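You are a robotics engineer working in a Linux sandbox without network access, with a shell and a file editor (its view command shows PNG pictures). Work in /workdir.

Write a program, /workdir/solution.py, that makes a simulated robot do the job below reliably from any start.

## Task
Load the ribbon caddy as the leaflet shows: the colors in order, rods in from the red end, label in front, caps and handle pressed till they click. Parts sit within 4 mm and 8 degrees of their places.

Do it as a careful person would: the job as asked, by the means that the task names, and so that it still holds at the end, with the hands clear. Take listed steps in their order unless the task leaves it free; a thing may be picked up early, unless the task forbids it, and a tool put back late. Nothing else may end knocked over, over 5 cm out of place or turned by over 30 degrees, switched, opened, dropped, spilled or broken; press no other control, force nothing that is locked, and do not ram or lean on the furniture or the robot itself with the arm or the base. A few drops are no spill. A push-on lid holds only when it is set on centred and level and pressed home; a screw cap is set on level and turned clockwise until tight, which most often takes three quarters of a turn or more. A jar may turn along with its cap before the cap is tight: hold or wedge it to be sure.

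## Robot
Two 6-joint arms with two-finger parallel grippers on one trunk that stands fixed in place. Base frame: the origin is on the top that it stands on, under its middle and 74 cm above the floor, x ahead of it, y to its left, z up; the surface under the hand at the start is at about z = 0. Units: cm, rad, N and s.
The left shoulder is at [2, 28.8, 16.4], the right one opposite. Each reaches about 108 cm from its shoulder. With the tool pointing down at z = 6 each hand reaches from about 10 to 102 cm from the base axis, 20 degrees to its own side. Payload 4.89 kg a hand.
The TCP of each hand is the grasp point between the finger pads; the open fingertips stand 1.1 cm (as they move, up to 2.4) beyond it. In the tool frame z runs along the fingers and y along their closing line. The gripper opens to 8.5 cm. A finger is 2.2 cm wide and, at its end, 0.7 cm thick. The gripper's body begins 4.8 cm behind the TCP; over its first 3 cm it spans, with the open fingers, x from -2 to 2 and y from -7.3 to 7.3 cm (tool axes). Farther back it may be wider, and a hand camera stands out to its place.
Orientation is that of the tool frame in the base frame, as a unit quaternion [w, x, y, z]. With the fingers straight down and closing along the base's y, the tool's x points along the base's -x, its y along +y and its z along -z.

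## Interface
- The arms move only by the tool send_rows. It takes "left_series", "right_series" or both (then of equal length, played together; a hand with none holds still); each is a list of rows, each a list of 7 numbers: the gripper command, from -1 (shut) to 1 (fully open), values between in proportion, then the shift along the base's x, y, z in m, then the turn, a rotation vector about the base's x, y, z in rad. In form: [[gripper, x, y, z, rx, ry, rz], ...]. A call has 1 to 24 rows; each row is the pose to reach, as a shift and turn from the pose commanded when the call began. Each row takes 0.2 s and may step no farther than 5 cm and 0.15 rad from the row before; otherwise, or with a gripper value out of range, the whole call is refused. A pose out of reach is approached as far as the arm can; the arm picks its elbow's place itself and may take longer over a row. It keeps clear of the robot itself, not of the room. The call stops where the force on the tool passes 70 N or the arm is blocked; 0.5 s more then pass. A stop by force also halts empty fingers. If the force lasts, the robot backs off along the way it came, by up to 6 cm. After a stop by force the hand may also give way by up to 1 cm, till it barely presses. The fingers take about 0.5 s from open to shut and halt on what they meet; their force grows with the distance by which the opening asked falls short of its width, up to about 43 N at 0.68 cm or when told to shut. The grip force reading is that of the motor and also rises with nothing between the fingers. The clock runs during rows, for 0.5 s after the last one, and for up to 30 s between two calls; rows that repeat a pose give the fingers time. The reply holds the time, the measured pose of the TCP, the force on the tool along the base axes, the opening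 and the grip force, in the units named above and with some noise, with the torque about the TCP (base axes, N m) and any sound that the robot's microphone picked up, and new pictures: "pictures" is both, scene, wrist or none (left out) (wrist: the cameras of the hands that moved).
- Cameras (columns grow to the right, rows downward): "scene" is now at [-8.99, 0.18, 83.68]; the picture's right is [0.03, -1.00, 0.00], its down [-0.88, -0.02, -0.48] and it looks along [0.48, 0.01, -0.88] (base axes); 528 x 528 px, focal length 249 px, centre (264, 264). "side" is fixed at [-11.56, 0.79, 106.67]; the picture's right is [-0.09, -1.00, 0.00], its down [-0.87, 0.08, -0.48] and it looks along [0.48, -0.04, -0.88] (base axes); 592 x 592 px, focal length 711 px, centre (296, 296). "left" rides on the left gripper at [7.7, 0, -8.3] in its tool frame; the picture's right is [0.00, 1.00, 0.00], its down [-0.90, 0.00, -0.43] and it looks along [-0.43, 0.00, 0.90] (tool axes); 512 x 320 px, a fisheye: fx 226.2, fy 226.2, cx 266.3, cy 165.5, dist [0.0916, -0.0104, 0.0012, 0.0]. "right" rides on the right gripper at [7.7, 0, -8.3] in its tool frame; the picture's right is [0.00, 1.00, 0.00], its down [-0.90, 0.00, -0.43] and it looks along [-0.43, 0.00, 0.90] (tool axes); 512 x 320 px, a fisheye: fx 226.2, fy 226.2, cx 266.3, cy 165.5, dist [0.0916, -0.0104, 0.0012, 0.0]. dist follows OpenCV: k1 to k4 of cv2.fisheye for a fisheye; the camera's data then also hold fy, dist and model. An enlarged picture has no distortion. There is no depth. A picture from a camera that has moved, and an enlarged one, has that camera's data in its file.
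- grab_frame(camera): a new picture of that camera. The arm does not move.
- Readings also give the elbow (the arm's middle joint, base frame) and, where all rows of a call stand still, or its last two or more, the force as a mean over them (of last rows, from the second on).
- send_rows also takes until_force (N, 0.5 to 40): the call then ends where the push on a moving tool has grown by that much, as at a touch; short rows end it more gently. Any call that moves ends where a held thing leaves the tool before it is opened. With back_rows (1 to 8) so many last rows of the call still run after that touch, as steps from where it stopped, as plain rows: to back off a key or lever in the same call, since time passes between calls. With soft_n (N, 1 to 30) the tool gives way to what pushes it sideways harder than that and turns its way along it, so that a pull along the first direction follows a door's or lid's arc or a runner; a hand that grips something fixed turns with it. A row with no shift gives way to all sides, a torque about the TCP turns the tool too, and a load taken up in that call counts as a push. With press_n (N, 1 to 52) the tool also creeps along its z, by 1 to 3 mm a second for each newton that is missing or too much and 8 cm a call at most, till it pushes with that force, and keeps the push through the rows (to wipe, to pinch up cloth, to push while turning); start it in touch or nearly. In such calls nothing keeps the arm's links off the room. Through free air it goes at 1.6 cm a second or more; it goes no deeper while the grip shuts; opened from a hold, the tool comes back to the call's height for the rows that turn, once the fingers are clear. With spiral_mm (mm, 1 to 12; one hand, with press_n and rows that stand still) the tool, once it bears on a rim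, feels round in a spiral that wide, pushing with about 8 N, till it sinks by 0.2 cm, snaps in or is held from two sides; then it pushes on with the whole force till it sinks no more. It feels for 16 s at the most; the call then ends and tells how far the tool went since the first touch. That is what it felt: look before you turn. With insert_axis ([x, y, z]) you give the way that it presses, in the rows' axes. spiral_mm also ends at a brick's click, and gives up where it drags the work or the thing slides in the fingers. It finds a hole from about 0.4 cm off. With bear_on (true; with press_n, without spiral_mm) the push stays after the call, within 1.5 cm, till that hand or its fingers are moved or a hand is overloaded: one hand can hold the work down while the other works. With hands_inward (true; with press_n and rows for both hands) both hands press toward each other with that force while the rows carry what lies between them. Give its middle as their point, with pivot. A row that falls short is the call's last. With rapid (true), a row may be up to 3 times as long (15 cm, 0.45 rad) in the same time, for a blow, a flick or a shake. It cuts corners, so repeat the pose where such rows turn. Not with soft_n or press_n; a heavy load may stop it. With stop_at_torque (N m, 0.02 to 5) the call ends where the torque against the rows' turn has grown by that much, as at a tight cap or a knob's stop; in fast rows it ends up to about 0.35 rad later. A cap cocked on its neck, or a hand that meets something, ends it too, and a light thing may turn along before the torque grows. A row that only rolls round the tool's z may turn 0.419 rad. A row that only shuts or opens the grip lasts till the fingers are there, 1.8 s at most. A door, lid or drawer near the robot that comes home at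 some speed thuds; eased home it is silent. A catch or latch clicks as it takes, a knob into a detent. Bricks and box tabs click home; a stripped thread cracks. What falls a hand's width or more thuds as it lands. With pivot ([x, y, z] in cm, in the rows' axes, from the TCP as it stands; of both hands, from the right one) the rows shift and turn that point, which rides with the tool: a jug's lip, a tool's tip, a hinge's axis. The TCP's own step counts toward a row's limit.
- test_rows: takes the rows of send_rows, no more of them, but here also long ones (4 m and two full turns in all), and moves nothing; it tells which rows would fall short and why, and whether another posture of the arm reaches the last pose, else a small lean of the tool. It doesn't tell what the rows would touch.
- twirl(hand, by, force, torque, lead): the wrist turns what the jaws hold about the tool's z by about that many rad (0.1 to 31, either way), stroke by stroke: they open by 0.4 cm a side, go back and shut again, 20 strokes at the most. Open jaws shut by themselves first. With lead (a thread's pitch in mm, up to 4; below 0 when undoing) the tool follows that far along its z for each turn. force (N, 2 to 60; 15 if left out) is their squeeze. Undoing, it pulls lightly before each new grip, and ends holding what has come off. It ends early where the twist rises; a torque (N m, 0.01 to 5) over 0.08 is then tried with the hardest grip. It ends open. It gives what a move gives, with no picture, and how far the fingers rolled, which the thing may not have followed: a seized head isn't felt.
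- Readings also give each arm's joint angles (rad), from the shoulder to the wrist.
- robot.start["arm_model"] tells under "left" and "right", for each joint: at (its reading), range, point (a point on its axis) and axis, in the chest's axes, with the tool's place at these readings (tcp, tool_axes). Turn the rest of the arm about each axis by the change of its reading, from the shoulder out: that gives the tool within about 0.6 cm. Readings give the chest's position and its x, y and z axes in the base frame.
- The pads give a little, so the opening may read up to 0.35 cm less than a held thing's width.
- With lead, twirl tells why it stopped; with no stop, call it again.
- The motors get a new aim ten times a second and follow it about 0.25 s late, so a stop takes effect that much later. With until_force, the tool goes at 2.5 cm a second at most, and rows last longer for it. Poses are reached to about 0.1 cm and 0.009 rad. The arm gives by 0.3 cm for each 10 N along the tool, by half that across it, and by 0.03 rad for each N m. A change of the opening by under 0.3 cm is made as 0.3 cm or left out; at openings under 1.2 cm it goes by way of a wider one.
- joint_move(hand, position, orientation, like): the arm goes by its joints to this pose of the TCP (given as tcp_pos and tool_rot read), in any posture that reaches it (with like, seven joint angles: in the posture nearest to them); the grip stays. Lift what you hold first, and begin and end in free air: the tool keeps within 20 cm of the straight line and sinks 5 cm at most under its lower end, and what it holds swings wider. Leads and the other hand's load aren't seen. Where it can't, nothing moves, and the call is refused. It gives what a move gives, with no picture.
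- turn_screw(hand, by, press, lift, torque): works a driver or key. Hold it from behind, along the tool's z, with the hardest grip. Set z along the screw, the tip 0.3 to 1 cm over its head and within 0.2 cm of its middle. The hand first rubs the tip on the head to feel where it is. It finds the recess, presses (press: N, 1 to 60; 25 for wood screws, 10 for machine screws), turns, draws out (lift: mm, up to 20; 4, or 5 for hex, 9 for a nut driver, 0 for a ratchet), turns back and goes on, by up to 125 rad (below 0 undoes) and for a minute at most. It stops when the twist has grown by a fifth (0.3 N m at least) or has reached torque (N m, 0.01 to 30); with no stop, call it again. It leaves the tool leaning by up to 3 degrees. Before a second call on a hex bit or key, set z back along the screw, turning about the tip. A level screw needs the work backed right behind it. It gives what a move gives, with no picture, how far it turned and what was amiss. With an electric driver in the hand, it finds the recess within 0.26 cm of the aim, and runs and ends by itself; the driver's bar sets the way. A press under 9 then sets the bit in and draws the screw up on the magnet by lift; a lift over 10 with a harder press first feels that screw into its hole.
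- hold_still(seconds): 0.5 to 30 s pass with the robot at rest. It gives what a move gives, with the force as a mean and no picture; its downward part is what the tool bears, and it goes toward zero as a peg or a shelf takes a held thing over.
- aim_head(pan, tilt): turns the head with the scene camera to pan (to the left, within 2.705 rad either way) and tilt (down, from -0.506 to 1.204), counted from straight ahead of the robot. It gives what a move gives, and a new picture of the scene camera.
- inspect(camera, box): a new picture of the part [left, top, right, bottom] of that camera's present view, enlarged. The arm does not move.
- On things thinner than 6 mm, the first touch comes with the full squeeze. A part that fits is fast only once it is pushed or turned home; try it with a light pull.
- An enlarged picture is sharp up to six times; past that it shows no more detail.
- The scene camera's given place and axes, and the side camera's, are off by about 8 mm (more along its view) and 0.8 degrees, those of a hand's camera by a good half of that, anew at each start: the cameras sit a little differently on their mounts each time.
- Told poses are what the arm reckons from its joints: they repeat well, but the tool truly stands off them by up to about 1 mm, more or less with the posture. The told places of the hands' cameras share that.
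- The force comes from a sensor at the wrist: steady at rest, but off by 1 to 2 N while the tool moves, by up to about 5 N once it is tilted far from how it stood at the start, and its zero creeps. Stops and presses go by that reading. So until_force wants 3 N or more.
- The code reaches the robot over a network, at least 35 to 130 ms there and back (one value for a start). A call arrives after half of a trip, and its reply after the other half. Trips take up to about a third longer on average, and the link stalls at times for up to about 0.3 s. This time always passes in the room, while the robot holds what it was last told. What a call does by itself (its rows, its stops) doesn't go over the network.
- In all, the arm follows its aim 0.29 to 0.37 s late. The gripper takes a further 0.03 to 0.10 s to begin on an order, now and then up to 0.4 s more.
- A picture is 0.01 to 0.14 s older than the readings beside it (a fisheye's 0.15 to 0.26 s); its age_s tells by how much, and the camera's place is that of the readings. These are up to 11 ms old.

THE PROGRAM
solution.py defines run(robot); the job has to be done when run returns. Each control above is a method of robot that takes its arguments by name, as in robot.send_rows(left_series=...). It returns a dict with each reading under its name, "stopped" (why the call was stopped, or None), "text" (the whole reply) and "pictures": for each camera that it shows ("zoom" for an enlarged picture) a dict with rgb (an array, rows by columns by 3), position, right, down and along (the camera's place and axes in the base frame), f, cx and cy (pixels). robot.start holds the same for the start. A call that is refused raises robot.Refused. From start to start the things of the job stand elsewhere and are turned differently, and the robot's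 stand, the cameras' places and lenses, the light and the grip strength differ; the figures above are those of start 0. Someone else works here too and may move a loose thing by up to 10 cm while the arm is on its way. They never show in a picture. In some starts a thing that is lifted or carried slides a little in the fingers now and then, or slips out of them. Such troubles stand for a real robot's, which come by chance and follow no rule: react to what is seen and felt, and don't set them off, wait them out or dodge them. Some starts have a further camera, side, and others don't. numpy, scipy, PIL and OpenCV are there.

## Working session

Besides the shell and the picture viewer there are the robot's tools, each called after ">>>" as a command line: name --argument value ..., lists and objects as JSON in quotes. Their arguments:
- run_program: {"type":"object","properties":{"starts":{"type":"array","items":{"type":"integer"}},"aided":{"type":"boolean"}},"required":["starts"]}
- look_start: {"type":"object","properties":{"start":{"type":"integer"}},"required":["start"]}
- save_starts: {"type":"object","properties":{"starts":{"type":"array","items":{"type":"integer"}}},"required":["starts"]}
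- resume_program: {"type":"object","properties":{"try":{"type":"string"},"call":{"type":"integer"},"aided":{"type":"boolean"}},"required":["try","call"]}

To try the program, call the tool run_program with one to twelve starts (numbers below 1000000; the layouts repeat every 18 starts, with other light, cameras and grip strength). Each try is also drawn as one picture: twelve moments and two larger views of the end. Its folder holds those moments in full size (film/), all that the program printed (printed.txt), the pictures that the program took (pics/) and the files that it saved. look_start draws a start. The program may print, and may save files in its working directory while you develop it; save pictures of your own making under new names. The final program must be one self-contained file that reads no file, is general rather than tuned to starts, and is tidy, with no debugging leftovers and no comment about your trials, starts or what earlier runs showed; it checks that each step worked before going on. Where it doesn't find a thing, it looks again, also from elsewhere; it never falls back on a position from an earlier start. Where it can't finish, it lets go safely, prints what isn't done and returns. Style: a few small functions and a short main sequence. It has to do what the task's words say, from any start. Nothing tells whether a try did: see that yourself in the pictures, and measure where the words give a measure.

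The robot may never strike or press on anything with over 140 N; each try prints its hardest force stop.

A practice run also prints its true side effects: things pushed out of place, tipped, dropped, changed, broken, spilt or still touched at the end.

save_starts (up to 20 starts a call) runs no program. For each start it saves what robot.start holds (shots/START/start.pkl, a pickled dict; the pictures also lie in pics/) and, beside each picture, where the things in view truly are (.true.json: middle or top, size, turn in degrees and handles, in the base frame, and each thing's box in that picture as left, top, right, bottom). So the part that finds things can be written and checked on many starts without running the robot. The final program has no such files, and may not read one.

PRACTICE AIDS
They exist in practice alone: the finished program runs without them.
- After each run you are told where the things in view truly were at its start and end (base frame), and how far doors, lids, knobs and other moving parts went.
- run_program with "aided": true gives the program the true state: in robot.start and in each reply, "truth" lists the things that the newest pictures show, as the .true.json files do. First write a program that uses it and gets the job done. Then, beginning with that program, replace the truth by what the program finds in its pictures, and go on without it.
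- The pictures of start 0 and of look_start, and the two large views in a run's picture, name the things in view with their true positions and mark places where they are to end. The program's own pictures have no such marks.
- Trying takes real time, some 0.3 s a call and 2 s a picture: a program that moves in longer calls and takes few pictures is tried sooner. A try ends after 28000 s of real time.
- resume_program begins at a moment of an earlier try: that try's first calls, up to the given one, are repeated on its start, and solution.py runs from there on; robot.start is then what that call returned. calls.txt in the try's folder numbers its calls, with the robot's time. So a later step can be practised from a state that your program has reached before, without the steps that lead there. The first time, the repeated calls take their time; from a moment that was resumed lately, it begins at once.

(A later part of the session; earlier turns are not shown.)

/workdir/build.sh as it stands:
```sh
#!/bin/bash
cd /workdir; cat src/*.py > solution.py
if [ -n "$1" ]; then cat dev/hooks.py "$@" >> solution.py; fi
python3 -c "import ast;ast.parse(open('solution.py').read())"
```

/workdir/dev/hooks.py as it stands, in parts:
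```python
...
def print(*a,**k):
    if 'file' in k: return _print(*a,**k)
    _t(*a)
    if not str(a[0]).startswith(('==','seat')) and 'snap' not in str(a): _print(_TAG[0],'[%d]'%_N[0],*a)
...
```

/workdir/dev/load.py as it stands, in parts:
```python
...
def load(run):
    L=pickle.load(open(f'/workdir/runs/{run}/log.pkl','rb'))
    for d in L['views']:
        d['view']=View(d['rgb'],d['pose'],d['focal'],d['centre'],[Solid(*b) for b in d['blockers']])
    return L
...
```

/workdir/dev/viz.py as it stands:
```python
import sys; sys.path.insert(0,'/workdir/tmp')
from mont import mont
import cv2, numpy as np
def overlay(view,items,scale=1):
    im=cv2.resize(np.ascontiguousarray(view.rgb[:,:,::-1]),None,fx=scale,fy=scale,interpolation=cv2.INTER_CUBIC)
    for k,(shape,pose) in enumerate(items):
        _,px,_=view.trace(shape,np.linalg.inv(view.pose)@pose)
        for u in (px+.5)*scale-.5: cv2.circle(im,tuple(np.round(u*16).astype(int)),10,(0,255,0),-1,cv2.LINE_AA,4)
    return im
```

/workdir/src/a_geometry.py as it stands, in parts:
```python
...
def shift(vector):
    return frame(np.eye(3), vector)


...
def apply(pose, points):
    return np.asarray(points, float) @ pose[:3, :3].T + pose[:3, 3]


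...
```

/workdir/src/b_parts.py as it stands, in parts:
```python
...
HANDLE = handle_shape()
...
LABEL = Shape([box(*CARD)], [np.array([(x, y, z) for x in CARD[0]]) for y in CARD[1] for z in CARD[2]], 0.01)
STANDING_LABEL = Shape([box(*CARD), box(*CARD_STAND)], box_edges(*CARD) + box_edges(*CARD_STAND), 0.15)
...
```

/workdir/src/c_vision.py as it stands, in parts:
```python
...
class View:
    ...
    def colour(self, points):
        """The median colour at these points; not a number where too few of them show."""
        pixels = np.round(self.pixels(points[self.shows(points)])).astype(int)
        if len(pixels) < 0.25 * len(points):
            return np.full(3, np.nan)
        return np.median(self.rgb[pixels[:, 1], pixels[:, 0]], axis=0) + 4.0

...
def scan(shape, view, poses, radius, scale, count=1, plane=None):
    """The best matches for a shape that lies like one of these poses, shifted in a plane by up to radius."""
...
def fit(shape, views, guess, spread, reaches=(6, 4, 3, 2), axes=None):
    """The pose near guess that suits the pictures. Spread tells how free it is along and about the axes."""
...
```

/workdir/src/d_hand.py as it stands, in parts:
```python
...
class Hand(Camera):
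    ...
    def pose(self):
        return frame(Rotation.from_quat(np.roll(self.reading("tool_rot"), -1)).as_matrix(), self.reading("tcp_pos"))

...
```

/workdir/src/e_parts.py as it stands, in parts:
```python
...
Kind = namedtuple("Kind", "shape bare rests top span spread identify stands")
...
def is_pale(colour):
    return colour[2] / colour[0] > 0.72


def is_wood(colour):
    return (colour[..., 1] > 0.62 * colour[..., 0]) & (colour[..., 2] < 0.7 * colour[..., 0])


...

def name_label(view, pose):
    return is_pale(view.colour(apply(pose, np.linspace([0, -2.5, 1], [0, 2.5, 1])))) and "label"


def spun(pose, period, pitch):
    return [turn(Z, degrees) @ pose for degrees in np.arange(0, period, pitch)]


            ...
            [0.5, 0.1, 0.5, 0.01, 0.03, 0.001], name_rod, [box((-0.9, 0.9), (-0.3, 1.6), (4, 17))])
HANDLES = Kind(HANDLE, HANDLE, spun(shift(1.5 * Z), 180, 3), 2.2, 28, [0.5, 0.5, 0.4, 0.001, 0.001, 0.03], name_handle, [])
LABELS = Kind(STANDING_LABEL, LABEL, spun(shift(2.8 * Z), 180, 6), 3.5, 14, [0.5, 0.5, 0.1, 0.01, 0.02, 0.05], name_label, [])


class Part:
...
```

```bash
cd /workdir && cat src/g_taking.py src/h_reels.py
```

```text
# ---------------------------------------------------------------- finding and taking parts

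Grip = namedtuple("Grip", "pose width opening")
STANDOFF = 7

# Places around the caddy that cover the mat, and those that cover the table beyond it.
NEAR_TILES = [(9, 18), (9, 35), (-11, 35), (-11, 18), (9, -18), (9, -35), (-11, -35), (-11, -18), (-12, 0), (10, 0)]
FAR_TILES = [(24, 32), (24, -32), (9, 50), (-8, 50), (9, -50), (-8, -50), (-26, 18), (-26, -18)]


def nearer_hand(bench, point):
    return bench.left if apply(inv(bench.caddy), point)[1] > 3 else bench.right


def note(bench, seen):
    """Enters one view's sightings: each is a known part seen again, a missing one or one that was moved."""
    loose = [part for part in bench.parts if not part.seated and not bench.holder(part)]
    for name, pose in seen:
        alike = [part for part in loose if part.name == name]
        if alike:
            part = min(alike, key=lambda part: 2 if part.pose is None else apart(part.pose, pose))
            part.pose, part.place = pose, apply(pose, part.kind.shape.middle)
            loose.remove(part)


def survey(bench, point, kinds, hand=None):
    """Looks down at the table around a point and notes the parts of these kinds."""
    view = bench.regard(hand or nearer_hand(bench, point), point, 32, 34,
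                        moved(CADDY.solids + bench.fixtures, bench.caddy))
    for kind in kinds:
        note(bench, sightings(view, kind, point, 12, 6))


def search(bench, part):
    """Looks for a part until it is found, beginning where it is likeliest."""
    tiles = [apply(bench.caddy, [x, y, 2]) for x, y in NEAR_TILES + FAR_TILES]
    if part.place is not None:
        tiles = [np.array([*part.place[:2], 2]), *sorted(tiles, key=lambda tile: norm(tile - part.place))]
    for tile in tiles:
        with contextlib.suppress(NoWay):
            survey(bench, tile, [part.kind])
        if part.pose is not None:
            return
    raise Trouble(f"the {part.name} is nowhere to be seen")


def examine(bench, hand, part):
    """Takes a close look at a part; tells whether it still lies where it was last seen."""
    before, middle, part.pose = part.pose, apply(part.pose, part.kind.shape.middle), None
    view = hand.look(middle, part.kind.span, moved(CADDY.solids, bench.caddy))
    for name, pose in sightings(view, part.kind, middle, 1.7, 1):
        if name == part.name:
            part.pose, part.place = pose, middle
    return part.pose is not None


def approach(bench, hand, part, grips):
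    """Brings the open hand before a part, for the first of the grips that is free and in reach."""
    for margin in (0.8, 0.4, 0.1):
        for grip in grips(hand, part.pose):
            before = grip.pose @ shift(-STANDOFF * Z)
            if margin < bench.room(hand, steps([before, grip.pose], 2), grip.opening, part):
                route = bench.route(hand, before, grip.pose, raised(grip.pose, 12), placed(grip.pose, hand.hub))
                if route:
                    hand.width = grip.opening
                    hand.move(*route)
                    return grip
    raise NoWay(f"there is no free way to grip the {part.name}")


def take(bench, part, grips, hand=None):
    """Finds a part, grips it in one of the given ways and lifts it; gives the hand that holds it."""
    if bench.holder(part):
        return bench.holder(part)
    for _ in range(3):
        if part.pose is None:
            search(bench, part)
        taker = hand or nearer_hand(bench, part.pose[:3, 3])
        approach(bench, taker, part, grips)
        if examine(bench, taker, part):
            break
    else:
        raise Trouble(f"the {part.name} is not clear from close by")
    grip = approach(bench, taker, part, grips)
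    probe = fingertip(grip.width) - fingertip(grip.opening) + 0.1
    try:
        short = taker.push(grip.pose @ shift(probe * Z), 5)
        if short > 0.6:
            raise Trouble(f"the {taker.name} hand met something on its way to the {part.name}")
        taker.back_off(probe + np.clip(short, 0, 0.15))
        taker.grasp(part, part.pose, grip.width)
    except Trouble:
        part.pose = None
        taker.back_off(STANDOFF)
        raise
    taker.lift(5)
    return taker


def check_load(hand, roll=0.03):
    """Looks at what a hand holds and corrects where it sits between the fingers."""
    shape, guess = hand.load.kind.bare, hand.pose @ hand.grip
    view = hand.look(guess[:3, 3], hand.load.kind.span * 0.7)
    plane = pointing(view.pose[:3, 3] - guess[:3, 3], hand.pose[:3, 0], guess[:3, 3])
    pivot = placed(hand.pose, guess[:3, 3])
    poses = [shift(depth * plane[:3, 2]) @ pivot @ turn(Y, degrees) @ inv(pivot) @ guess
             for depth in (-0.8, -0.4, 0, 0.4, 0.8) for degrees in range(-24, 25, 6)]
    starts = [guess, scan(shape, view, poses, 1.5, 0.05, plane=plane)[0].pose]
    seen = best(fit(shape, [view], start, [0.4, 0.1, 0.4, roll, 0.1, 0.03], axes=hand.pose) for start in starts)
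    if seen.quality < 0.3:
        raise Trouble(f"the {hand.load.name} is not clear in the {hand.name} hand")
    hand.grip = inv(hand.pose) @ seen.pose


def around(pitch, rings):
    """Offsets in a plane that cover it evenly, the smallest first."""
    marks = range(-rings, rings + 1)
    spots = [pitch * np.array([a + b / 2, b * 0.866, 0]) for a in marks for b in marks if abs(a + b) <= rings]
    return sorted(spots, key=lambda spot: (round(norm(spot), 2), math.atan2(spot[1], spot[0])))


def feel_in(hand, goals, way, slack, force, retreat):
    """Pushes toward each goal in turn, until the hand gets within slack of one. Way is in the tool's axes."""
    for goal in goals:
        left = way @ (inv(hand.pose) @ goal)[:3, 3]
        hand.move(hand.pose @ shift(-retreat * way), goal @ shift(-(left + retreat) * way))
        if hand.push(goal @ shift(slack * way), force) < 2 * slack:
            return
    raise Trouble(f"the {hand.load.name} does not go in")


def press(bench, ways, limit):
    """Presses with each hand of ways along its way, up to a click or this force, and eases off again."""
    def step(distance):
        series = [hand.series([shift(distance * way) @ hand.pose] * 2) for hand, way in ways.items()]
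        bench.call("send_rows", **dict(pair for one in series for pair in one.items()))
        return np.mean([-way @ hand.reading("wrist_force") for hand, way in ways.items()])

    clicks, rest = bench.clicks, step(0)
    for _ in range(18):
        force = step(0.12) - rest
        if bench.clicks > clicks or force > limit:
            break
    step(-0.025 * force)


def check_seat(hand, part, shape, seat):
    """Looks whether a part that was let go sits in its place."""
    view = hand.look(seat[:3, 3], part.kind.span, moved(CADDY.solids, hand.caddy))
    seen = fit(shape, [view], seat, [0.3, 0.3, 0.3, 0.05, 0.05, 0.001])
    print("seat", part.name, round(seen.quality, 2), (inv(seat) @ seen.pose)[:3, 3])
    part.pose, part.seated = seat, True


# ---------------------------------------------------------------- reels

def rim_grips(hand, pose):
    """The ways to take a lying reel by its rim, the handiest first."""
    way_in = -pose[:3, 2] * np.sign(pose[2, 2])
    choices = [(yaw, lean) for yaw in range(-135, 136, 15) for lean in (0, 15, 30, 45)]
    for yaw, lean in sorted(choices, key=lambda choice: abs(choice[0] - 75) + 12 * choice[1]):
        site = pointing(way_in, attitude(-yaw * hand.side, 0)[:3, 0], pose[:3, 3])
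        yield Grip(pinch(site, lean, 5, 0.6), 5, 6.6)


def hand_over(bench, giver):
    """Passes a reel that is held by its rim to the other hand, which takes it by its faces."""
    reel, taker = giver.load, bench.other(giver)

    def site():
        return pointing(giver.grip[:3, 2] * np.sign(giver.grip[2, 2]), X, giver.grip[:3, 3])

    lean = math.degrees(rotvec(site())[1])
    meetings = [bench.caddy @ shift([x, 22 * giver.side, z + lean / 7]) @ attitude(-90 * giver.side, 45 - lean / 2)
                for x in (2, 6) for z in (12, 15, 18)]
    poses = [meeting @ inv(site()) for meeting in meetings]
    bench.travel(giver, *(pose for pose in poses if bench.room(giver, [pose]) > 2))
    check_load(giver)
    meeting = giver.pose @ site()
    grip = pinch(pointing(meeting[:3, 0], -giver.side * meeting[:3, 1], meeting[:3, 3]), 0, 1.8, -1.0)
    taker.width = 3.6
    bench.travel(taker, grip @ shift(-5 * Z))
    try:
        if taker.push(grip, 6) > 0.4:
            raise Trouble(f"the {taker.name} hand met something on its way to the {reel.name}")
        taker.grasp(reel, giver.pose @ giver.grip, 1.8)
    except Trouble:
        taker.back_off(5)
        raise
    giver.load = None
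    giver.fingers(6.8)
    giver.back_off(7)
    return taker


def seat_reel(bench, reel):
    index = bench.reels.index(reel)
    seat = shift([ROW_X if index < 5 else -ROW_X, (index % 5 - 2) * POCKET_PITCH, ROD_Z])
    hand = take(bench, reel, rim_grips)
    if hand.held_width > 3:
        hand = hand_over(bench, hand)

    def goal(aside=0):
        return hand.caddy @ shift(aside * Y) @ seat @ DOWN @ shift(-hand.grip[:3, 3] * (1, 0, 1))

    bench.travel(hand, shift(6 * Z) @ goal())
    if caddy_moved(hand):
        relocate(bench, hand)
        bench.travel(hand, shift(6 * Z) @ goal())
    check_load(hand)
    hand.move(shift(6 * Z) @ goal(), shift(2.5 * Z) @ goal())
    try:
        feel_in(hand, [goal(aside) for aside in (0, 0.15, -0.15, 0.3, -0.3, 0)], Z, 0.4, 4, 0.4)
        hand.release(2.5)
    finally:
        hand.lift(6)
    check_seat(hand, reel, REEL, hand.caddy @ seat @ ALONG_ROW)
```

```bash
cd /workdir && cat src/i_rods.py src/j_caps.py src/k_top.py src/z_main.py; cat dev/hooks.py
```

```text
# ---------------------------------------------------------------- rods

def head_grips(hand, pose):
    """The ways to take a lying rod by its head, so that the camera looks along it."""
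    for roll in (0, -10, 10, -20, 20):
        site = pointing(-Z, -pose[:3, 2], apply(pose, -Z)) @ turn(X, roll)
        yield Grip(pinch(site, 22, 2, 0.95), 2, 2.9)


def on_row(caddy, row, y):
    """Poses on a row's axis with their z along it, rolled more and more away from the robot."""
    origin = caddy @ shift([ROW_X * (1 - 2 * row), y, ROD_Z])
    return [origin @ ALONG_ROW @ turn(Z, roll) for roll in (0, 12, 24)]


def brace(bench, hand, row, y, opening):
    """Sets the fingers' ends against one end of the caddy, to take a push that comes from the other end."""
    touch = inv(ALONG_ROW) @ attitude(-90 * hand.side, 45) @ shift([1.1, 0, -fingertip(opening)])
    hand.width = opening
    start = bench.travel(hand, *(spot @ touch for spot in on_row(hand.caddy, row, (y + 2.5) * hand.side)))
    hand.push(shift(-2.5 * hand.side * hand.caddy[:3, 1]) @ start, 3)


def sight_rod(hand):
    """Looks along the held rod and corrects where it sits in the hand; gives the caddy's pose in the same view."""
    rod = hand.pose @ hand.grip
    view = hand.look(apply(rod, 6 * Z), 12)
    head = locate(ROD_HEAD, view, rod, 1, depth=0.2)
    tip = locate(ROD_END, view, head.pose @ shift(ROD_TIP * Z), 3)
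    if min(head.quality, tip.quality) < 0.35:
        raise Trouble("the rod is not clear in the hand")
    seen = pointing((tip.pose - head.pose)[:3, 3], -hand.pose[:3, 1], head.pose[:3, 3])
    hand.grip = inv(hand.pose) @ seen
    return fit(CADDY, [view], hand.caddy, [0.2, 0.001, 0.2, 0.0001, 0.0001, 0.0001]).pose


def sight_tip(hand, hole):
    """Looks in through the white wall's hole; gives how far off its axis the rod's even end face stands."""
    view = hand.look(hole[:3, 3], 3)
    hole = locate(HOLE, view, hole, 1).pose
    spots = np.insert(np.stack(np.meshgrid(*[np.arange(-0.45, 0.46, 0.015)] * 2), -1), 2, 0, axis=2)
    pixels = view.pixels(apply(hole @ shift(-1.5 * Z), spots)).astype(np.float32)
    patch = cv2.remap(view.smooth, pixels[..., 0], pixels[..., 1], cv2.INTER_LINEAR)
    mean, square = (cv2.blur(patch ** power, (9, 9)) for power in (1, 2))
    evenness = is_wood(mean ** 2) * (norm(spots, axis=2) < 0.42) / ((square - mean ** 2).sum(2) + 3) ** 2
    return hole[:3, :3] @ np.average(spots.reshape(-1, 3), 0, evenness.ravel() + 1e-12)


def thread(hand, watcher, seat, far_hole):
    """Passes the held rod through the red wall, the reels and the white wall, steering by the other camera."""
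    to_tool, way, pivot = inv(hand.grip), hand.grip[:3, 2], seat @ shift((HEAD_HALF + 0.5) * Z)

    def steered(rod, aside):
        """The rod's pose, turned about the red hole so that its tip moves aside."""
        return pivot @ twist([0, 0, 0, *np.cross(Z, aside) / 18]) @ inv(pivot) @ rod

    feel_in(hand, [seat @ shift(aside - 20 * Z) @ to_tool for aside in around(0.25, 2)], way, 0.4, 4, 0.7)
    feel_in(hand, [steered(seat, aside) @ shift(-3 * Z) @ to_tool for aside in around(0.4, 1)], way, 0.3, 6, 0.7)
    for look in range(20):
        offset = sight_tip(watcher, far_hole) @ seat[:3, :3]
        if norm(offset) > 0.12 and look % 4 < 3:
            hand.move(steered(hand.pose @ hand.grip, -offset) @ to_tool)
            continue
        before = hand.pose
        if hand.push(before @ shift(2.9 * way), 6) < 0.7:
            return
        hand.move(before)
    raise Trouble("the rod does not go through the white wall")


def seat_rod(bench, rod):
    hand, helper, row = bench.right, bench.left, sum(other.seated for other in bench.rods)
    relocate(bench, hand)
    take(bench, rod, head_grips, hand)
    hand.grip = pointing(hand.grip[:3, 2], -Y, hand.grip[:3, 3])
    bench.travel(hand, *(spot @ inv(hand.grip) for spot in on_row(shift(-1.2 * Z) @ hand.caddy, row, ROD_HOME - 23)))
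    brace(bench, helper, row, WALL_OUT + 0.05, 3)
    caddy = sight_rod(hand)
    seat = pointing(caddy[:3, 1], (hand.pose @ hand.grip)[:3, 0], on_row(caddy, row, ROD_HOME)[0][:3, 3])
    try:
        thread(hand, helper, seat, on_row(helper.caddy, row, WALL_OUT)[0])
    except Trouble:
        hand.move(seat @ shift(-23 * Z) @ inv(hand.grip), stride=1)
        raise
    finally:
        helper.back_off(5)
    hand.release(2.9)
    hand.back_off(5)
    rod.pose, rod.seated = seat, True




# ---------------------------------------------------------------- caps

def cap_grips(hand, pose):
    """The ways to take a standing cap aslant, so that a quarter turn of the hand lays it level."""
    for yaw in sorted(range(-135, 136, 15), key=lambda yaw: abs(yaw - 30)):
        site = placed(attitude(-yaw * hand.side, 0), pose[:3, 3])
        yield Grip(pinch(site, -50, 2, 0.5), 2, 3.2)


def slip_on(bench, hand, row):
    """Puts the held cap on a rod's end; gives the pose of that end."""
    hand.grip = pointing(hand.grip[:3, 2], Y, hand.grip[:3, 3])
    stubs = on_row(shift(-0.07 * Z) @ hand.caddy, row, ROD_HOME + ROD_TIP)
    aloft = shift([0, -2.7, 2.5]) @ inv(hand.grip)
    stub = bench.travel(hand, *(stub @ aloft for stub in stubs)) @ inv(aloft)
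    stub = locate(ROD_STUB, hand.look(stub[:3, 3], 4), stub, 0.25).pose
    hand.move(stub @ shift(2 * Z) @ inv(hand.grip))
    check_load(hand)
    to_tool, way = inv(pointing(hand.grip[:3, 2], Y, hand.grip[:3, 3])), -hand.grip[:3, 2]
    try:
        feel_in(hand, [stub @ shift(aside) @ to_tool for aside in around(0.2, 2)], way, 0.2, 4, 0.6)
    except Trouble:
        hand.move(stub @ shift(2.5 * Z) @ to_tool)
        raise
    return stub


def seat_cap(bench, cap):
    hand, helper, row = bench.left, bench.right, sum(other.seated for other in bench.caps)
    relocate(bench, hand)
    take(bench, cap, cap_grips, hand)
    brace(bench, helper, row, WALL_OUT + 1.65, 0)
    clicks, stub = bench.clicks, slip_on(bench, hand, row)
    ways = {hand: -stub[:3, 2], helper: stub[:3, 2]}
    press(bench, ways, 26)
    hand.release(3)
    hand.back_off(4)
    check_seat(hand, cap, CAP, stub)
    if bench.clicks == clicks:
        brace(bench, hand, row, WALL_OUT + 1.9, 0)
        press(bench, ways, 40)
        hand.back_off(4)
    helper.back_off(4)


# ---------------------------------------------------------------- handle and label

def crosswise(hand, pose):
    """The sites on a part that lies along its y from which the hand reaches down and closes across it."""
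    ends = sorted((pose[:3, 1], -pose[:3, 1]), key=lambda end: -end[1] * hand.side)
    return [pointing(-Z, end, pose[:3, 3]) for end in ends]


def handle_grips(hand, pose):
    for roll in (0, 7, -7, 14, -14):
        for site in crosswise(hand, pose):
            yield Grip(pinch(site @ turn(X, roll), 0, 1.6, 0.45 - abs(roll) / 60), 1.6, 2.8)


def label_grips(hand, pose):
    for lean in (0, 15, -15):
        for site in crosswise(hand, pose @ shift(1.7 * Z)):
            yield Grip(pinch(site, lean, 0.2, 1), 0.2, 2)


def lower_in(bench, part, grips, spot, pitch):
    """Takes a part and lets it down most of the way into its opening at a spot of the caddy; gives its seat."""
    hand = bench.right
    bench.park(bench.left)
    relocate(bench, hand)
    take(bench, part, grips, hand)
    seat = hand.caddy @ shift(spot) @ turn(Z, 0 if (hand.pose @ hand.grip)[1, 1] > 0 else 180)
    bench.travel(hand, seat @ shift(4 * Z) @ inv(hand.grip))
    check_load(hand, 0.003)
    goals = [seat @ shift(aside + 0.6 * Z) @ inv(hand.grip) for aside in around(pitch, 2)]
    feel_in(hand, goals, -hand.grip[:3, 2], 0.25, 7, 0.9)
    return seat


def seat_handle(bench, handle):
    hand, clicks = bench.right, bench.clicks
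    seat = lower_in(bench, handle, handle_grips, [0, 0, NOTCH_FLOOR + 0.7], 0.2)
    press(bench, {hand: -Z}, 35)
    hand.release(3)
    hand.lift(5)
    check_seat(hand, handle, HANDLE, seat)


def seat_label(bench, label):
    hand = bench.right
    seat = lower_in(bench, label, label_grips, [SLOT_X, 0, 2.9], 0.15)
    hand.push(seat @ shift(-0.3 * Z) @ inv(hand.grip))
    hand.release(1.3)
    hand.lift(5)
    check_seat(hand, label, LABEL, seat)




# ---------------------------------------------------------------- the job

def take_stock(bench):
    """Finds the caddy, sets up both hands' cameras on it and looks the mat over."""
    find_caddy(bench)
    for hand in bench.hands:
        bench.park(hand)
    for hand in bench.hands:
        calibrate(bench, hand)
        for x, y in NEAR_TILES:
            tile = apply(bench.caddy, [x, y, 2])
            if nearer_hand(bench, tile) is hand:
                survey(bench, tile, [REELS, CAPS, LABELS] if y else [RODS, HANDLES])
        bench.park(hand)


def recover(bench):
    """After a mishap: notes what has left the fingers."""
    for hand in bench.hands:
        if hand.load and hand.fingers(0) < hand.held_width / 2:
            hand.load.place, hand.load = (hand.pose @ hand.grip)[:3, 3], None
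            hand.fingers(3)


def persist(bench, step, *arguments):
    """Does a step, and begins it anew where it goes wrong."""
    for _ in range(4):
        try:
            return step(bench, *arguments)
        except Trouble as trouble:
            print(f"Trying again: {trouble}.")
            recover(bench)
    raise Trouble("a step failed four times")


def withdraw(bench):
    """Sets down on the table whatever is still held, and takes the hands clear."""
    for hand in bench.hands:
        with contextlib.suppress(Trouble):
            if hand.load:
                spots = [apply(bench.caddy, [x, y * hand.side, 12]) for x in (0, 8, -8) for y in (30, 22, 38)]
                bench.travel(hand, *(placed(hand.pose, spot) for spot in spots))
                hand.push(shift(-12 * Z) @ hand.pose)
                hand.release(min(hand.held_width + 1.5, FULL_OPENING))
                hand.lift(6)
            bench.park(hand)


def run(robot):
    bench = Bench(robot)
    try:
        persist(bench, take_stock)
        for reel in bench.reels:
            persist(bench, seat_reel, reel)
        for rod in sorted(bench.rods, key=lambda rod: 0 if rod.place is None else -rod.place[0]):
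            persist(bench, seat_rod, rod)
        for cap in bench.caps:
            persist(bench, seat_cap, cap)
        persist(bench, seat_handle, bench.handle)
        persist(bench, seat_label, bench.label)
    except (Trouble, robot.Refused) as trouble:
        print(f"Stopped: {trouble}. Not done: {', '.join(part.name for part in bench.parts if not part.seated)}.")
    if bench.caddy is not None:
        withdraw(bench)

# ================= development hooks
import pickle as _pickle, inspect as _inspect, traceback as _tb
_LOG=[]; _TAG=['']; _N=[0]; _B=[None]
np.set_printoptions(precision=2,suppress=True,linewidth=200)
_look=Camera.look
def _truth(b):
    T=b.readings.get('truth'); return T['things'] if isinstance(T,dict) else T
def _look2(self,point,span,blockers=()):
    v=_look(self,point,span,blockers); b=self.bench
    _LOG.append(dict(tag=_inspect.stack()[1].function,step=_TAG[0],call=_N[0],cam=self.name,rgb=v.rgb,pose=v.pose,focal=v.focal,centre=v.centre,blockers=[tuple(x) for x in v.blockers],point=np.array(point),
        truth=_truth(b),tools={h.name:h.pose for h in b.hands},grips={h.name:h.grip for h in b.hands},openings={h.name:h.reading('opening') for h in b.hands},caddy=getattr(self,'caddy',None),time=b.readings['time_s'],corr=self.correction))
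    return v
Camera.look=_look2
_call=Bench.call
def _call2(self,control,**k):
    _N[0]+=1; _B[0]=self
    r=_call(self,control,**k)
    snd=[(a,r[a]) for a in r if 'sound' in a or 'heard' in a]
    if snd: print('  [%d] sound'%_N[0],snd)
    if r.get('stopped') and 'as much as' not in r['stopped']: print('  [%d] stopped'%_N[0],r['stopped'])
    return r
Bench.call=_call2
def _state(b):
    return dict(caddy=b.caddy,fixtures=[tuple(x) for x in b.fixtures],parts=[(p.pose,p.place,p.seated) for p in b.parts],call=_N[0],
        hands=[dict(correction=h.correction,caddy=h.caddy,width=h.width,grip=h.grip,held_width=h.held_width,mount=h.mount,load=b.parts.index(h.load) if h.load else None) for h in b.hands])
_STATES={}
def _mark(b,name):
    _TAG[0]=name; _STATES[name]=_state(b); print('== %s call %d t %.0f'%(name,_N[0],b.readings['time_s']))
def _save(b,robot):
    st={k:v for k,v in b.robot.start.items()}
    _pickle.dump(dict(views=_LOG,caddy=b.caddy,states=_STATES,start=st,truth=_truth(b)),open('log.pkl','wb'))
def _wrap(name,after):
    f=globals()[name]
    def g(*a,**k):
        r=f(*a,**k); after(r,*a,**k); return r
    globals()[name]=g
_OUT=open('trace.txt','w')
def _t(*a): print('[%d]'%_N[0],*a,file=_OUT,flush=True)
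_cl=check_load
def check_load(hand,*a,**k):
    g=hand.grip; r=_cl(hand,*a,**k); _t('load',hand.name,'moved',(hand.grip-g)[:3,3],np.degrees(rotvec(hand.grip@inv(g))),'at',hand.grip[:3,3]); return r
_push=Hand.push
def _push2(self,goal,*a,**k):
    r=_push(self,goal,*a,**k); _t('push',self.name,_inspect.stack()[1].function,'left %.2f'%r,'F',np.array(self.reading('wrist_force'))); return r
Hand.push=_push2
_wrap('refit_caddy',lambda r,v,g:_t('caddy %.2f'%r.quality,(r.pose-g)[:3,3],'%.2f'%np.degrees(rotvec(r.pose@inv(g))[2])))
_wrap('sight_tip',lambda r,*a:_t('tip',r))
_wrap('locate',lambda r,s,v,g,*a,**k:_t('locate',[n for n,x in globals().items() if x is s][0],'%.2f'%r.quality,(r.pose-g)[:3,3]))
_wrap('take_stock',lambda r,b:_t('missing',[p.name for p in b.parts if p.pose is None]))
_print=print
def print(*a,**k):
    if 'file' in k: return _print(*a,**k)
    _t(*a)
    if not str(a[0]).startswith(('==','seat')) and 'snap' not in str(a): _print(_TAG[0],'[%d]'%_N[0],*a)
_persist=persist
def persist(b,step,*a):
    _mark(b,(a[0].name+(str(b.parts.index(a[0])%2) if a[0].name in('rod','cap') else '')) if a else 'stock'); return _persist(b,step,*a)
_run=run
def run(robot):
    try: _run(robot)
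    finally: _mark(_B[0],'end'); _save(_B[0],robot); _print('clicks',_B[0].clicks)

_RESUME=None
def _bench(robot,run,name):
    """restore the state of an earlier run"""
    L=_pickle.load(open('/workdir/runs/%s/log.pkl'%run,'rb')); now=dict(robot.start)
    class R:
        start=L['start']
        def __getattr__(s,a): return getattr(robot,a)
    b=Bench(R()); b.readings.update(now); S=L['states'][name]
    b.caddy=S['caddy']; b.fixtures=[Solid(*x) for x in S['fixtures']]
    for p,(a,c,d) in zip(b.parts,S['parts']): p.pose,p.place,p.seated=a,c,d
    for h,s in zip(b.hands,S['hands']):
        for k,v in s.items(): setattr(h,k,v if k!='load' or v is None else b.parts[v])
    _N[0]=S['call']; return b
```

```bash
cd /workdir; cat tmp/t_near.py; cat dev/load.py; cat tmp/v.py; ls runs shots
```

```text
exec(open('/workdir/dev/load.py').read()); exec(open('/workdir/dev/fake.py').read())
import time
def reelpose(t):
    P=shift(t['centre'])
    if t['tilt']>3:
        # tilt away from the mat centre
        d=unit([t['centre'][0]-30,t['centre'][1],0]); P=P@turn(np.cross(Z,d),t['tilt'])
    return P
def setup(k):
    b,T=fake_bench(k)
    for r in b.reels:
        t=[t for t in T if t['name'].startswith(r.name.split()[0]+' satin')]
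        if t: r.pose=reelpose(t[0])
    for p,t in zip(b.rods,[t for t in T if 'headed' in t['name']]): p.pose=shift(t['centre'])@ALONG_ROW@shift(-10.4*Z)
    for p,t in zip(b.caps,[t for t in T if 'cap' in t['name'].split()]): p.pose=shift(t['centre'])
    for t in T:
        if 'label' in t['name']: b.label.pose=shift(t['centre'])
        if 'handle' in t['name']: b.handle.pose=shift(t['centre'])
    for h in b.hands: b.park(h)
    return b,T
if __name__=='__main__':
  for k in map(int,sys.argv[1:]):
    b,T=setup(k)
    print('layout',k,b.caddy[:2,3],'missing',[p.name for p in b.parts if p.pose is None])
    for i,r in enumerate(b.reels):
        if r.pose is None: continue
        t0=time.time(); at=r.pose[:2,3].copy()
        try:
            st='approach'
            h=nearer_hand(b,r.pose[:3,3]); g=approach(b,h,r,rim_grips); h.move(g.pose); h.load,h.grip,h.held_width,r.pose=r,inv(h.pose)@r.pose,5,None; h.fingers(5); h.lift(5)
            st='meet'; giver=h; taker=b.other(h)
            site=pointing(giver.grip[:3, 2] * np.sign(giver.grip[2, 2]), X, giver.grip[:3, 3])
            lean = math.degrees(rotvec(site)[1])
            meetings = [b.caddy @ shift([x, 22 * giver.side, z]) @ attitude(-90 * giver.side, 45 - lean / 2) for x in (2, 6) for z in (12, 15, 18)]
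            poses = [m @ inv(site) for m in meetings]
            b.travel(giver, *(pose for pose in poses if b.room(giver, [pose]) > 2))
            st='taker'
            meeting = giver.pose @ site
            grip = pinch(pointing(meeting[:3, 0], -giver.side * meeting[:3, 1], meeting[:3, 3]), 0, 1.8, -1.0)
            taker.width=3.6; b.travel(taker, grip @ shift(-5 * Z)); taker.move(grip); taker.load,taker.grip=r,inv(taker.pose)@giver.pose@giver.grip; giver.load=None; giver.fingers(6.8); giver.back_off(7); taker.fingers(1.8)
            st='seat'
            seat = shift([ROW_X if i < 5 else -ROW_X, (i % 5 - 2) * POCKET_PITCH, ROD_Z])
            goal=b.caddy @ seat @ DOWN @ shift(-taker.grip[:3, 3] * (1, 0, 1))
            b.travel(taker,shift(6*Z)@goal); taker.move(goal); taker.release(2.5); taker.lift(6); r.seated=True
            if time.time()-t0>6 or lean>5: print('  ',r.name,at,'lean %.0f'%lean,'%.1fs'%(time.time()-t0))
        except Trouble as e:
            print('  ',r.name,at,'FAIL',st,e,'%.1fs'%(time.time()-t0)); h.load=None; r.pose=None
            for h in b.hands:
                h.load=None; h.lift(10)
                try: b.park(h)
                except Trouble: print('   nopark')
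import sys,pickle,glob,os
sys.path.insert(0,'/workdir/dev'); sys.path.insert(0,'/workdir/tmp')
exec(''.join(open(f).read() for f in sorted(glob.glob('/workdir/src/*.py'))))
from viz import overlay, mont
np.set_printoptions(precision=3,suppress=True,linewidth=200)
def load(run):
    L=pickle.load(open(f'/workdir/runs/{run}/log.pkl','rb'))
    for d in L['views']:
        d['view']=View(d['rgb'],d['pose'],d['focal'],d['centre'],[Solid(*b) for b in d['blockers']])
    return L
def recal(L):
    for h in('left','right'):
        V=[d['view'] for d in L['views'] if d['tag'] in('calibrate','cal') and d['cam']==h]
        if not V: continue
        c,s=solve_mount(V,L['caddy'])
        for d in L['views']:
            if d['cam']==h and d['tag'] not in('calibrate','cal'): d['view'].pose=d['view'].pose@inv(d['corr'])@c
def true_of(d,key):
    return [t for t in (d['truth'] or []) if key in t['name']]
exec(open('/workdir/dev/load.py').read())
L=load(sys.argv[1]); V=L['views']; idx=eval(sys.argv[2]) if len(sys.argv)>2 else range(len(V))
ims=[]
for i in idx:
    im=cv2.resize(np.ascontiguousarray(V[i]['rgb'][:,:,::-1]),(480,480),interpolation=cv2.INTER_AREA); cv2.putText(im,'%d %s %s'%(i,V[i]['tag'],V[i]['cam']),(4,16),0,.5,(0,255,0),1); ims.append(im)
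while len(ims)%3: ims.append(ims[0]*0)
cv2.imwrite('tmp/a.png',np.vstack([np.hstack(ims[k:k+3]) for k in range(0,len(ims),3)]))
print(len(V),V[0]['rgb'].shape)
runs:
002_start0
003_start0
004_start0
005_start0
006_start0
006_start13
006_start6
007_start0
007_start13
007_start15
007_start6
008_start18
008_start22
008_start24
008_start29
008_start31
009_start18
009_start31
010_start0
010_start13
011_start0
011_start13
012_start0
013_start0
014_start0
015_start0
016_start0
017_start0
018_start0
019_start0
020_start0
021_start0
022_start0
023_start0
024_start0
025_start0
026_start0
027_start0
028_start0
029_start0
030_start0

shots:
0
1
10
11
12
13
14
15
16
17
2
3
4
5
6
7
8
9
```

```bash
cd /workdir && cat > tmp/t_label.py <<'EOF'
exec(open('/workdir/dev/load.py').read())
ims=[]
for run in sys.argv[1:]:
    L=load(run)
    for i,d in enumerate(L['views']):
        if d['tag']!='regard' : continue
        v=d['view']; c=L['caddy']
        if abs(apply(inv(c),d['point'])[1])<3: continue
        kind=LABELS
        origin = shift([*d['point'][:2], 0])
        roughs = scan(kind.shape, v, [origin @ rest for rest in kind.rests], 12, 0.1, 6, origin @ shift(kind.top * Z))
        for r in roughs:
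            if r.quality<0.35: continue
            f=fit(kind.shape,[v],r.pose,kind.spread)
            if f.quality<0.4: continue
            p=f.pose
            card=v.colour(apply(p, np.linspace([0, -2.5, 1], [0, 2.5, 1])))
            st=[v.colour(apply(p, np.linspace([x, -3.1, -0.8], [x, 3.1, -0.8]))) for x in(-0.55,0.55)]
            print(run,i,apply(inv(c),p[:3,3]).round(1),'%.2f %.2f'%(r.quality,f.quality),card,st)
EOF
timeout 550 python3 tmp/t_label.py 008_start18 008_start22 008_start24 008_start29 008_start31 010_start0
```

```text
010_start0 7 [17.5 20.1  2.7] 0.54 0.57 [132.  123.  110.5] [array([nan, nan, nan]), array([nan, nan, nan])]
010_start0 10 [-3.7  8.9  2.7] 0.54 0.69 [nan nan nan] [array([nan, nan, nan]), array([nan, nan, nan])]
010_start0 16 [ 17.5 -20.2   2.7] 0.51 0.57 [162. 155. 142.] [array([nan, nan, nan]), array([nan, nan, nan])]
010_start0 16 [ 18.5 -20.2   2.7] 0.50 0.59 [nan nan nan] [array([nan, nan, nan]), array([nan, nan, nan])]
010_start0 16 [ 4.  -9.   2.7] 0.44 0.66 [nan nan nan] [array([nan, nan, nan]), array([nan, nan, nan])]
010_start0 19 [-11.5 -17.5   2.8] 0.66 0.87 [227.5 207.5 185. ] [array([195. , 170. , 128.5]), array([259. , 245. , 223.5])]
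010_start0 19 [ -4.  -10.2   2.6] 0.45 0.48 [117.  89.  76.] [array([103.,  96.,  87.]), array([nan, nan, nan])]
010_start0 19 [-15.1  -7.2   2.7] 0.44 0.50 [85.5 79.  76. ] [array([114. , 111. , 102.5]), array([177., 142., 104.])]
```

```bash
cd /workdir && python3 - <<'EOF'
import re
p='src/e_parts.py'; s=open(p).read()
old=s[s.index("def name_label"):s.index("def spun")]
new='''def name_label(view, pose):
    side = math.copysign(0.55, apply(inv(pose), view.pose[:3, 3])[0])
    card, stand = (view.colour(apply(pose, np.linspace([x, -2.5, z], [x, 2.5, z]))) for x, z in ((0, 1), (side, -0.8)))
    return is_pale(card) and is_wood(stand) and card[2] > stand[2] and "label"


'''
s=s.replace(old,new)
s=s.replace('''HANDLES = Kind(HANDLE, HANDLE, spun(shift(1.5 * Z), 180, 3), 2.2, 28, [0.5, 0.5, 0.4, 0.001, 0.001, 0.03], name_handle, [])
LABELS = Kind(STANDING_LABEL, LABEL, spun(shift(2.8 * Z), 180, 6), 3.5, 14, [0.5, 0.5, 0.1, 0.01, 0.02, 0.05], name_label, [])''',
'''HANDLES = Kind(HANDLE, HANDLE, spun(shift(1.5 * Z), 180, 3), 2.2, 28,
               [0.5, 0.5, 0.4, 0.001, 0.001, 0.03], name_handle, [])
LABELS = Kind(STANDING_LABEL, LABEL, spun(shift(2.8 * Z), 180, 6), 3.5, 14,
              [0.5, 0.5, 0.1, 0.01, 0.02, 0.05], name_label, [])''')
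open(p,'w').write(s)
EOF
./build.sh dev/full.py
```

```text
(no output)
```

>>> run_program --starts '[0,4]' --aided true

```text
start 0: the program ran to its end; ended at 559 s after 577 calls; force stops 0; side effects: none; picture: runs/031_start0/film.png
truly, at the start (base frame, cm): purple satin reel middle [28.0, -19.7, 1.7], turned -90.0 degrees; blue satin reel middle [29.0, 15.3, 1.7], turned 73.0 degrees; green satin reel middle [30.9, -34.4, 1.7], turned 121.0 degrees; yellow satin reel middle [37.0, 13.8, 1.7], turned -90.0 degrees; black satin reel middle [39.3, -22.6, 1.7], turned 45.0 degrees; white satin reel middle [14.7, 28.5, 1.7], turned 116.0 degrees; pink satin reel middle [40.7, -31.3, 1.7], turned -138.0 degrees; red satin reel middle [36.6, 30.7, 1.4], turned -134.0 degrees; orange satin reel middle [25.4, -26.2, 1.7], turned -87.0 degrees; brown satin reel middle [43.3, 22.6, 1.4], turned -171.0 degrees; red headed rod middle [18.6, -2.9, 2.4], turned -180.0 degrees; red headed rod middle [15.0, -2.9, 2.4], turned -180.0 degrees; caddy label middle [18.0, -20.2, 2.8], turned -90.0 degrees; white rod cap middle [18.0, 12.3, 1.6], turned -90.0 degrees; white rod cap middle [17.0, 17.0, 1.6], turned 149.0 degrees; caddy handle middle [39.7, -2.7, 1.5], turned -90.0 degrees
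truly, at the end (base frame, cm): purple satin reel middle [33.3, 4.2, 4.6], turned 1.0 degrees; blue satin reel middle [33.4, 0.8, 4.6], turned 1.0 degrees; green satin reel middle [33.5, -2.4, 4.6], turned -179.0 degrees; yellow satin reel middle [33.6, -5.7, 4.6], turned -179.0 degrees; black satin reel middle [33.7, -9.0, 4.6], turned 1.0 degrees; white satin reel middle [28.9, 27.9, 1.7], turned 116.0 degrees; pink satin reel middle [25.8, 0.7, 4.6], turned -179.0 degrees; red satin reel middle [25.9, -2.6, 4.6], turned -179.0 degrees; orange satin reel middle [26.0, -5.9, 4.6], turned 1.0 degrees; brown satin reel middle [26.1, -9.2, 4.6], turned -179.0 degrees; red headed rod middle [18.6, -2.9, 2.4], turned -180.0 degrees; red headed rod middle [15.0, -2.9, 2.4], turned -180.0 degrees; caddy label middle [18.0, -20.2, 2.8], turned -90.0 degrees; white rod cap middle [18.0, 12.3, 1.6], turned -90.0 degrees; white rod cap middle [17.0, 17.0, 1.6], turned 149.0 degrees; caddy handle middle [39.7, -2.7, 1.5], turned -90.0 degrees
white reel [528] Trying again: the left hand finds no free way.
white reel [541] Trying again: the left hand finds no free way.
white reel [554] Trying again: the left hand finds no free way.
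white reel [567] Trying again: the left hand finds no free way.
white reel [568] Stopped: a step failed four times. Not done: white reel, rod, rod, cap, cap, handle, label.
clicks 0

start 4: the program ran to its end; ended at 1174 s after 1040 calls; force stops 0; side effects: none; picture: runs/031_start4/film.png
truly, at the start (base frame, cm): purple satin reel middle [26.0, -14.3, 1.7], turned -177.0 degrees; blue satin reel middle [25.4, 19.1, 1.7], turned 23.0 degrees; green satin reel middle [15.3, -26.2, 1.7], turned 45.0 degrees; yellow satin reel middle [33.6, 19.0, 1.7], turned -55.0 degrees; black satin reel middle [35.9, -18.1, 1.7], turned 33.0 degrees; white satin reel middle [33.8, 28.8, 1.7], turned -98.0 degrees; pink satin reel middle [41.1, -26.7, 1.7], turned 91.0 degrees; red satin reel middle [41.6, 34.5, 1.5], turned -101.0 degrees; orange satin reel middle [23.7, -22.9, 1.7], turned -48.0 degrees; brown satin reel middle [16.0, 33.8, 1.7], turned 14.0 degrees; red headed rod middle [18.6, 2.1, 2.4], turned -180.0 degrees; red headed rod middle [15.0, 2.1, 2.4], turned -180.0 degrees; caddy label middle [18.0, -15.2, 2.8], turned -90.0 degrees; white rod cap middle [18.0, 17.3, 1.6], turned -90.0 degrees; white rod cap middle [16.4, 23.3, 1.6], turned -172.0 degrees; caddy handle middle [39.7, 2.3, 1.5], turned -90.0 degrees
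truly, at the end (base frame, cm): purple satin reel middle [33.3, 9.0, 4.6], turned -180.0 degrees; blue satin reel middle [33.3, 5.7, 4.6], turned 0.0 degrees; green satin reel middle [33.4, 2.5, 4.6], turned -180.0 degrees; yellow satin reel middle [33.4, -0.9, 4.6], turned 0.0 degrees; black satin reel middle [33.4, -4.1, 4.6], turned 0.0 degrees; white satin reel middle [25.7, 9.1, 4.6], turned -180.0 degrees; pink satin reel middle [25.7, 5.7, 4.6], turned -180.0 degrees; red satin reel middle [25.8, 2.4, 4.6], turned -180.0 degrees; orange satin reel middle [25.8, -0.9, 4.6], turned 0.0 degrees; brown satin reel middle [25.8, -4.2, 4.6], turned -180.0 degrees; red headed rod middle [33.4, 2.2, 4.5], turned -180.0 degrees; red headed rod middle [25.8, 2.2, 4.5], turned -180.0 degrees; caddy label middle [18.0, -15.2, 2.8], turned -90.0 degrees; white rod cap middle [33.3, 13.2, 4.5], turned -180.0 degrees; white rod cap middle [25.8, 13.2, 4.5], turned 0.0 degrees; caddy handle middle [29.6, 2.4, 10.7], turned -90.0 degrees
cap0 [671] Trying again: the cap does not go in.
cap1 [708] Trying again: the left hand missed the cap.
label [853] Trying again: the label is nowhere to be seen.
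label [914] Trying again: the label is nowhere to be seen.
label [975] Trying again: the label is nowhere to be seen.
label [1036] Trying again: the label is nowhere to be seen.
label [1036] Stopped: a step failed four times. Not done: label.
clicks 3
```

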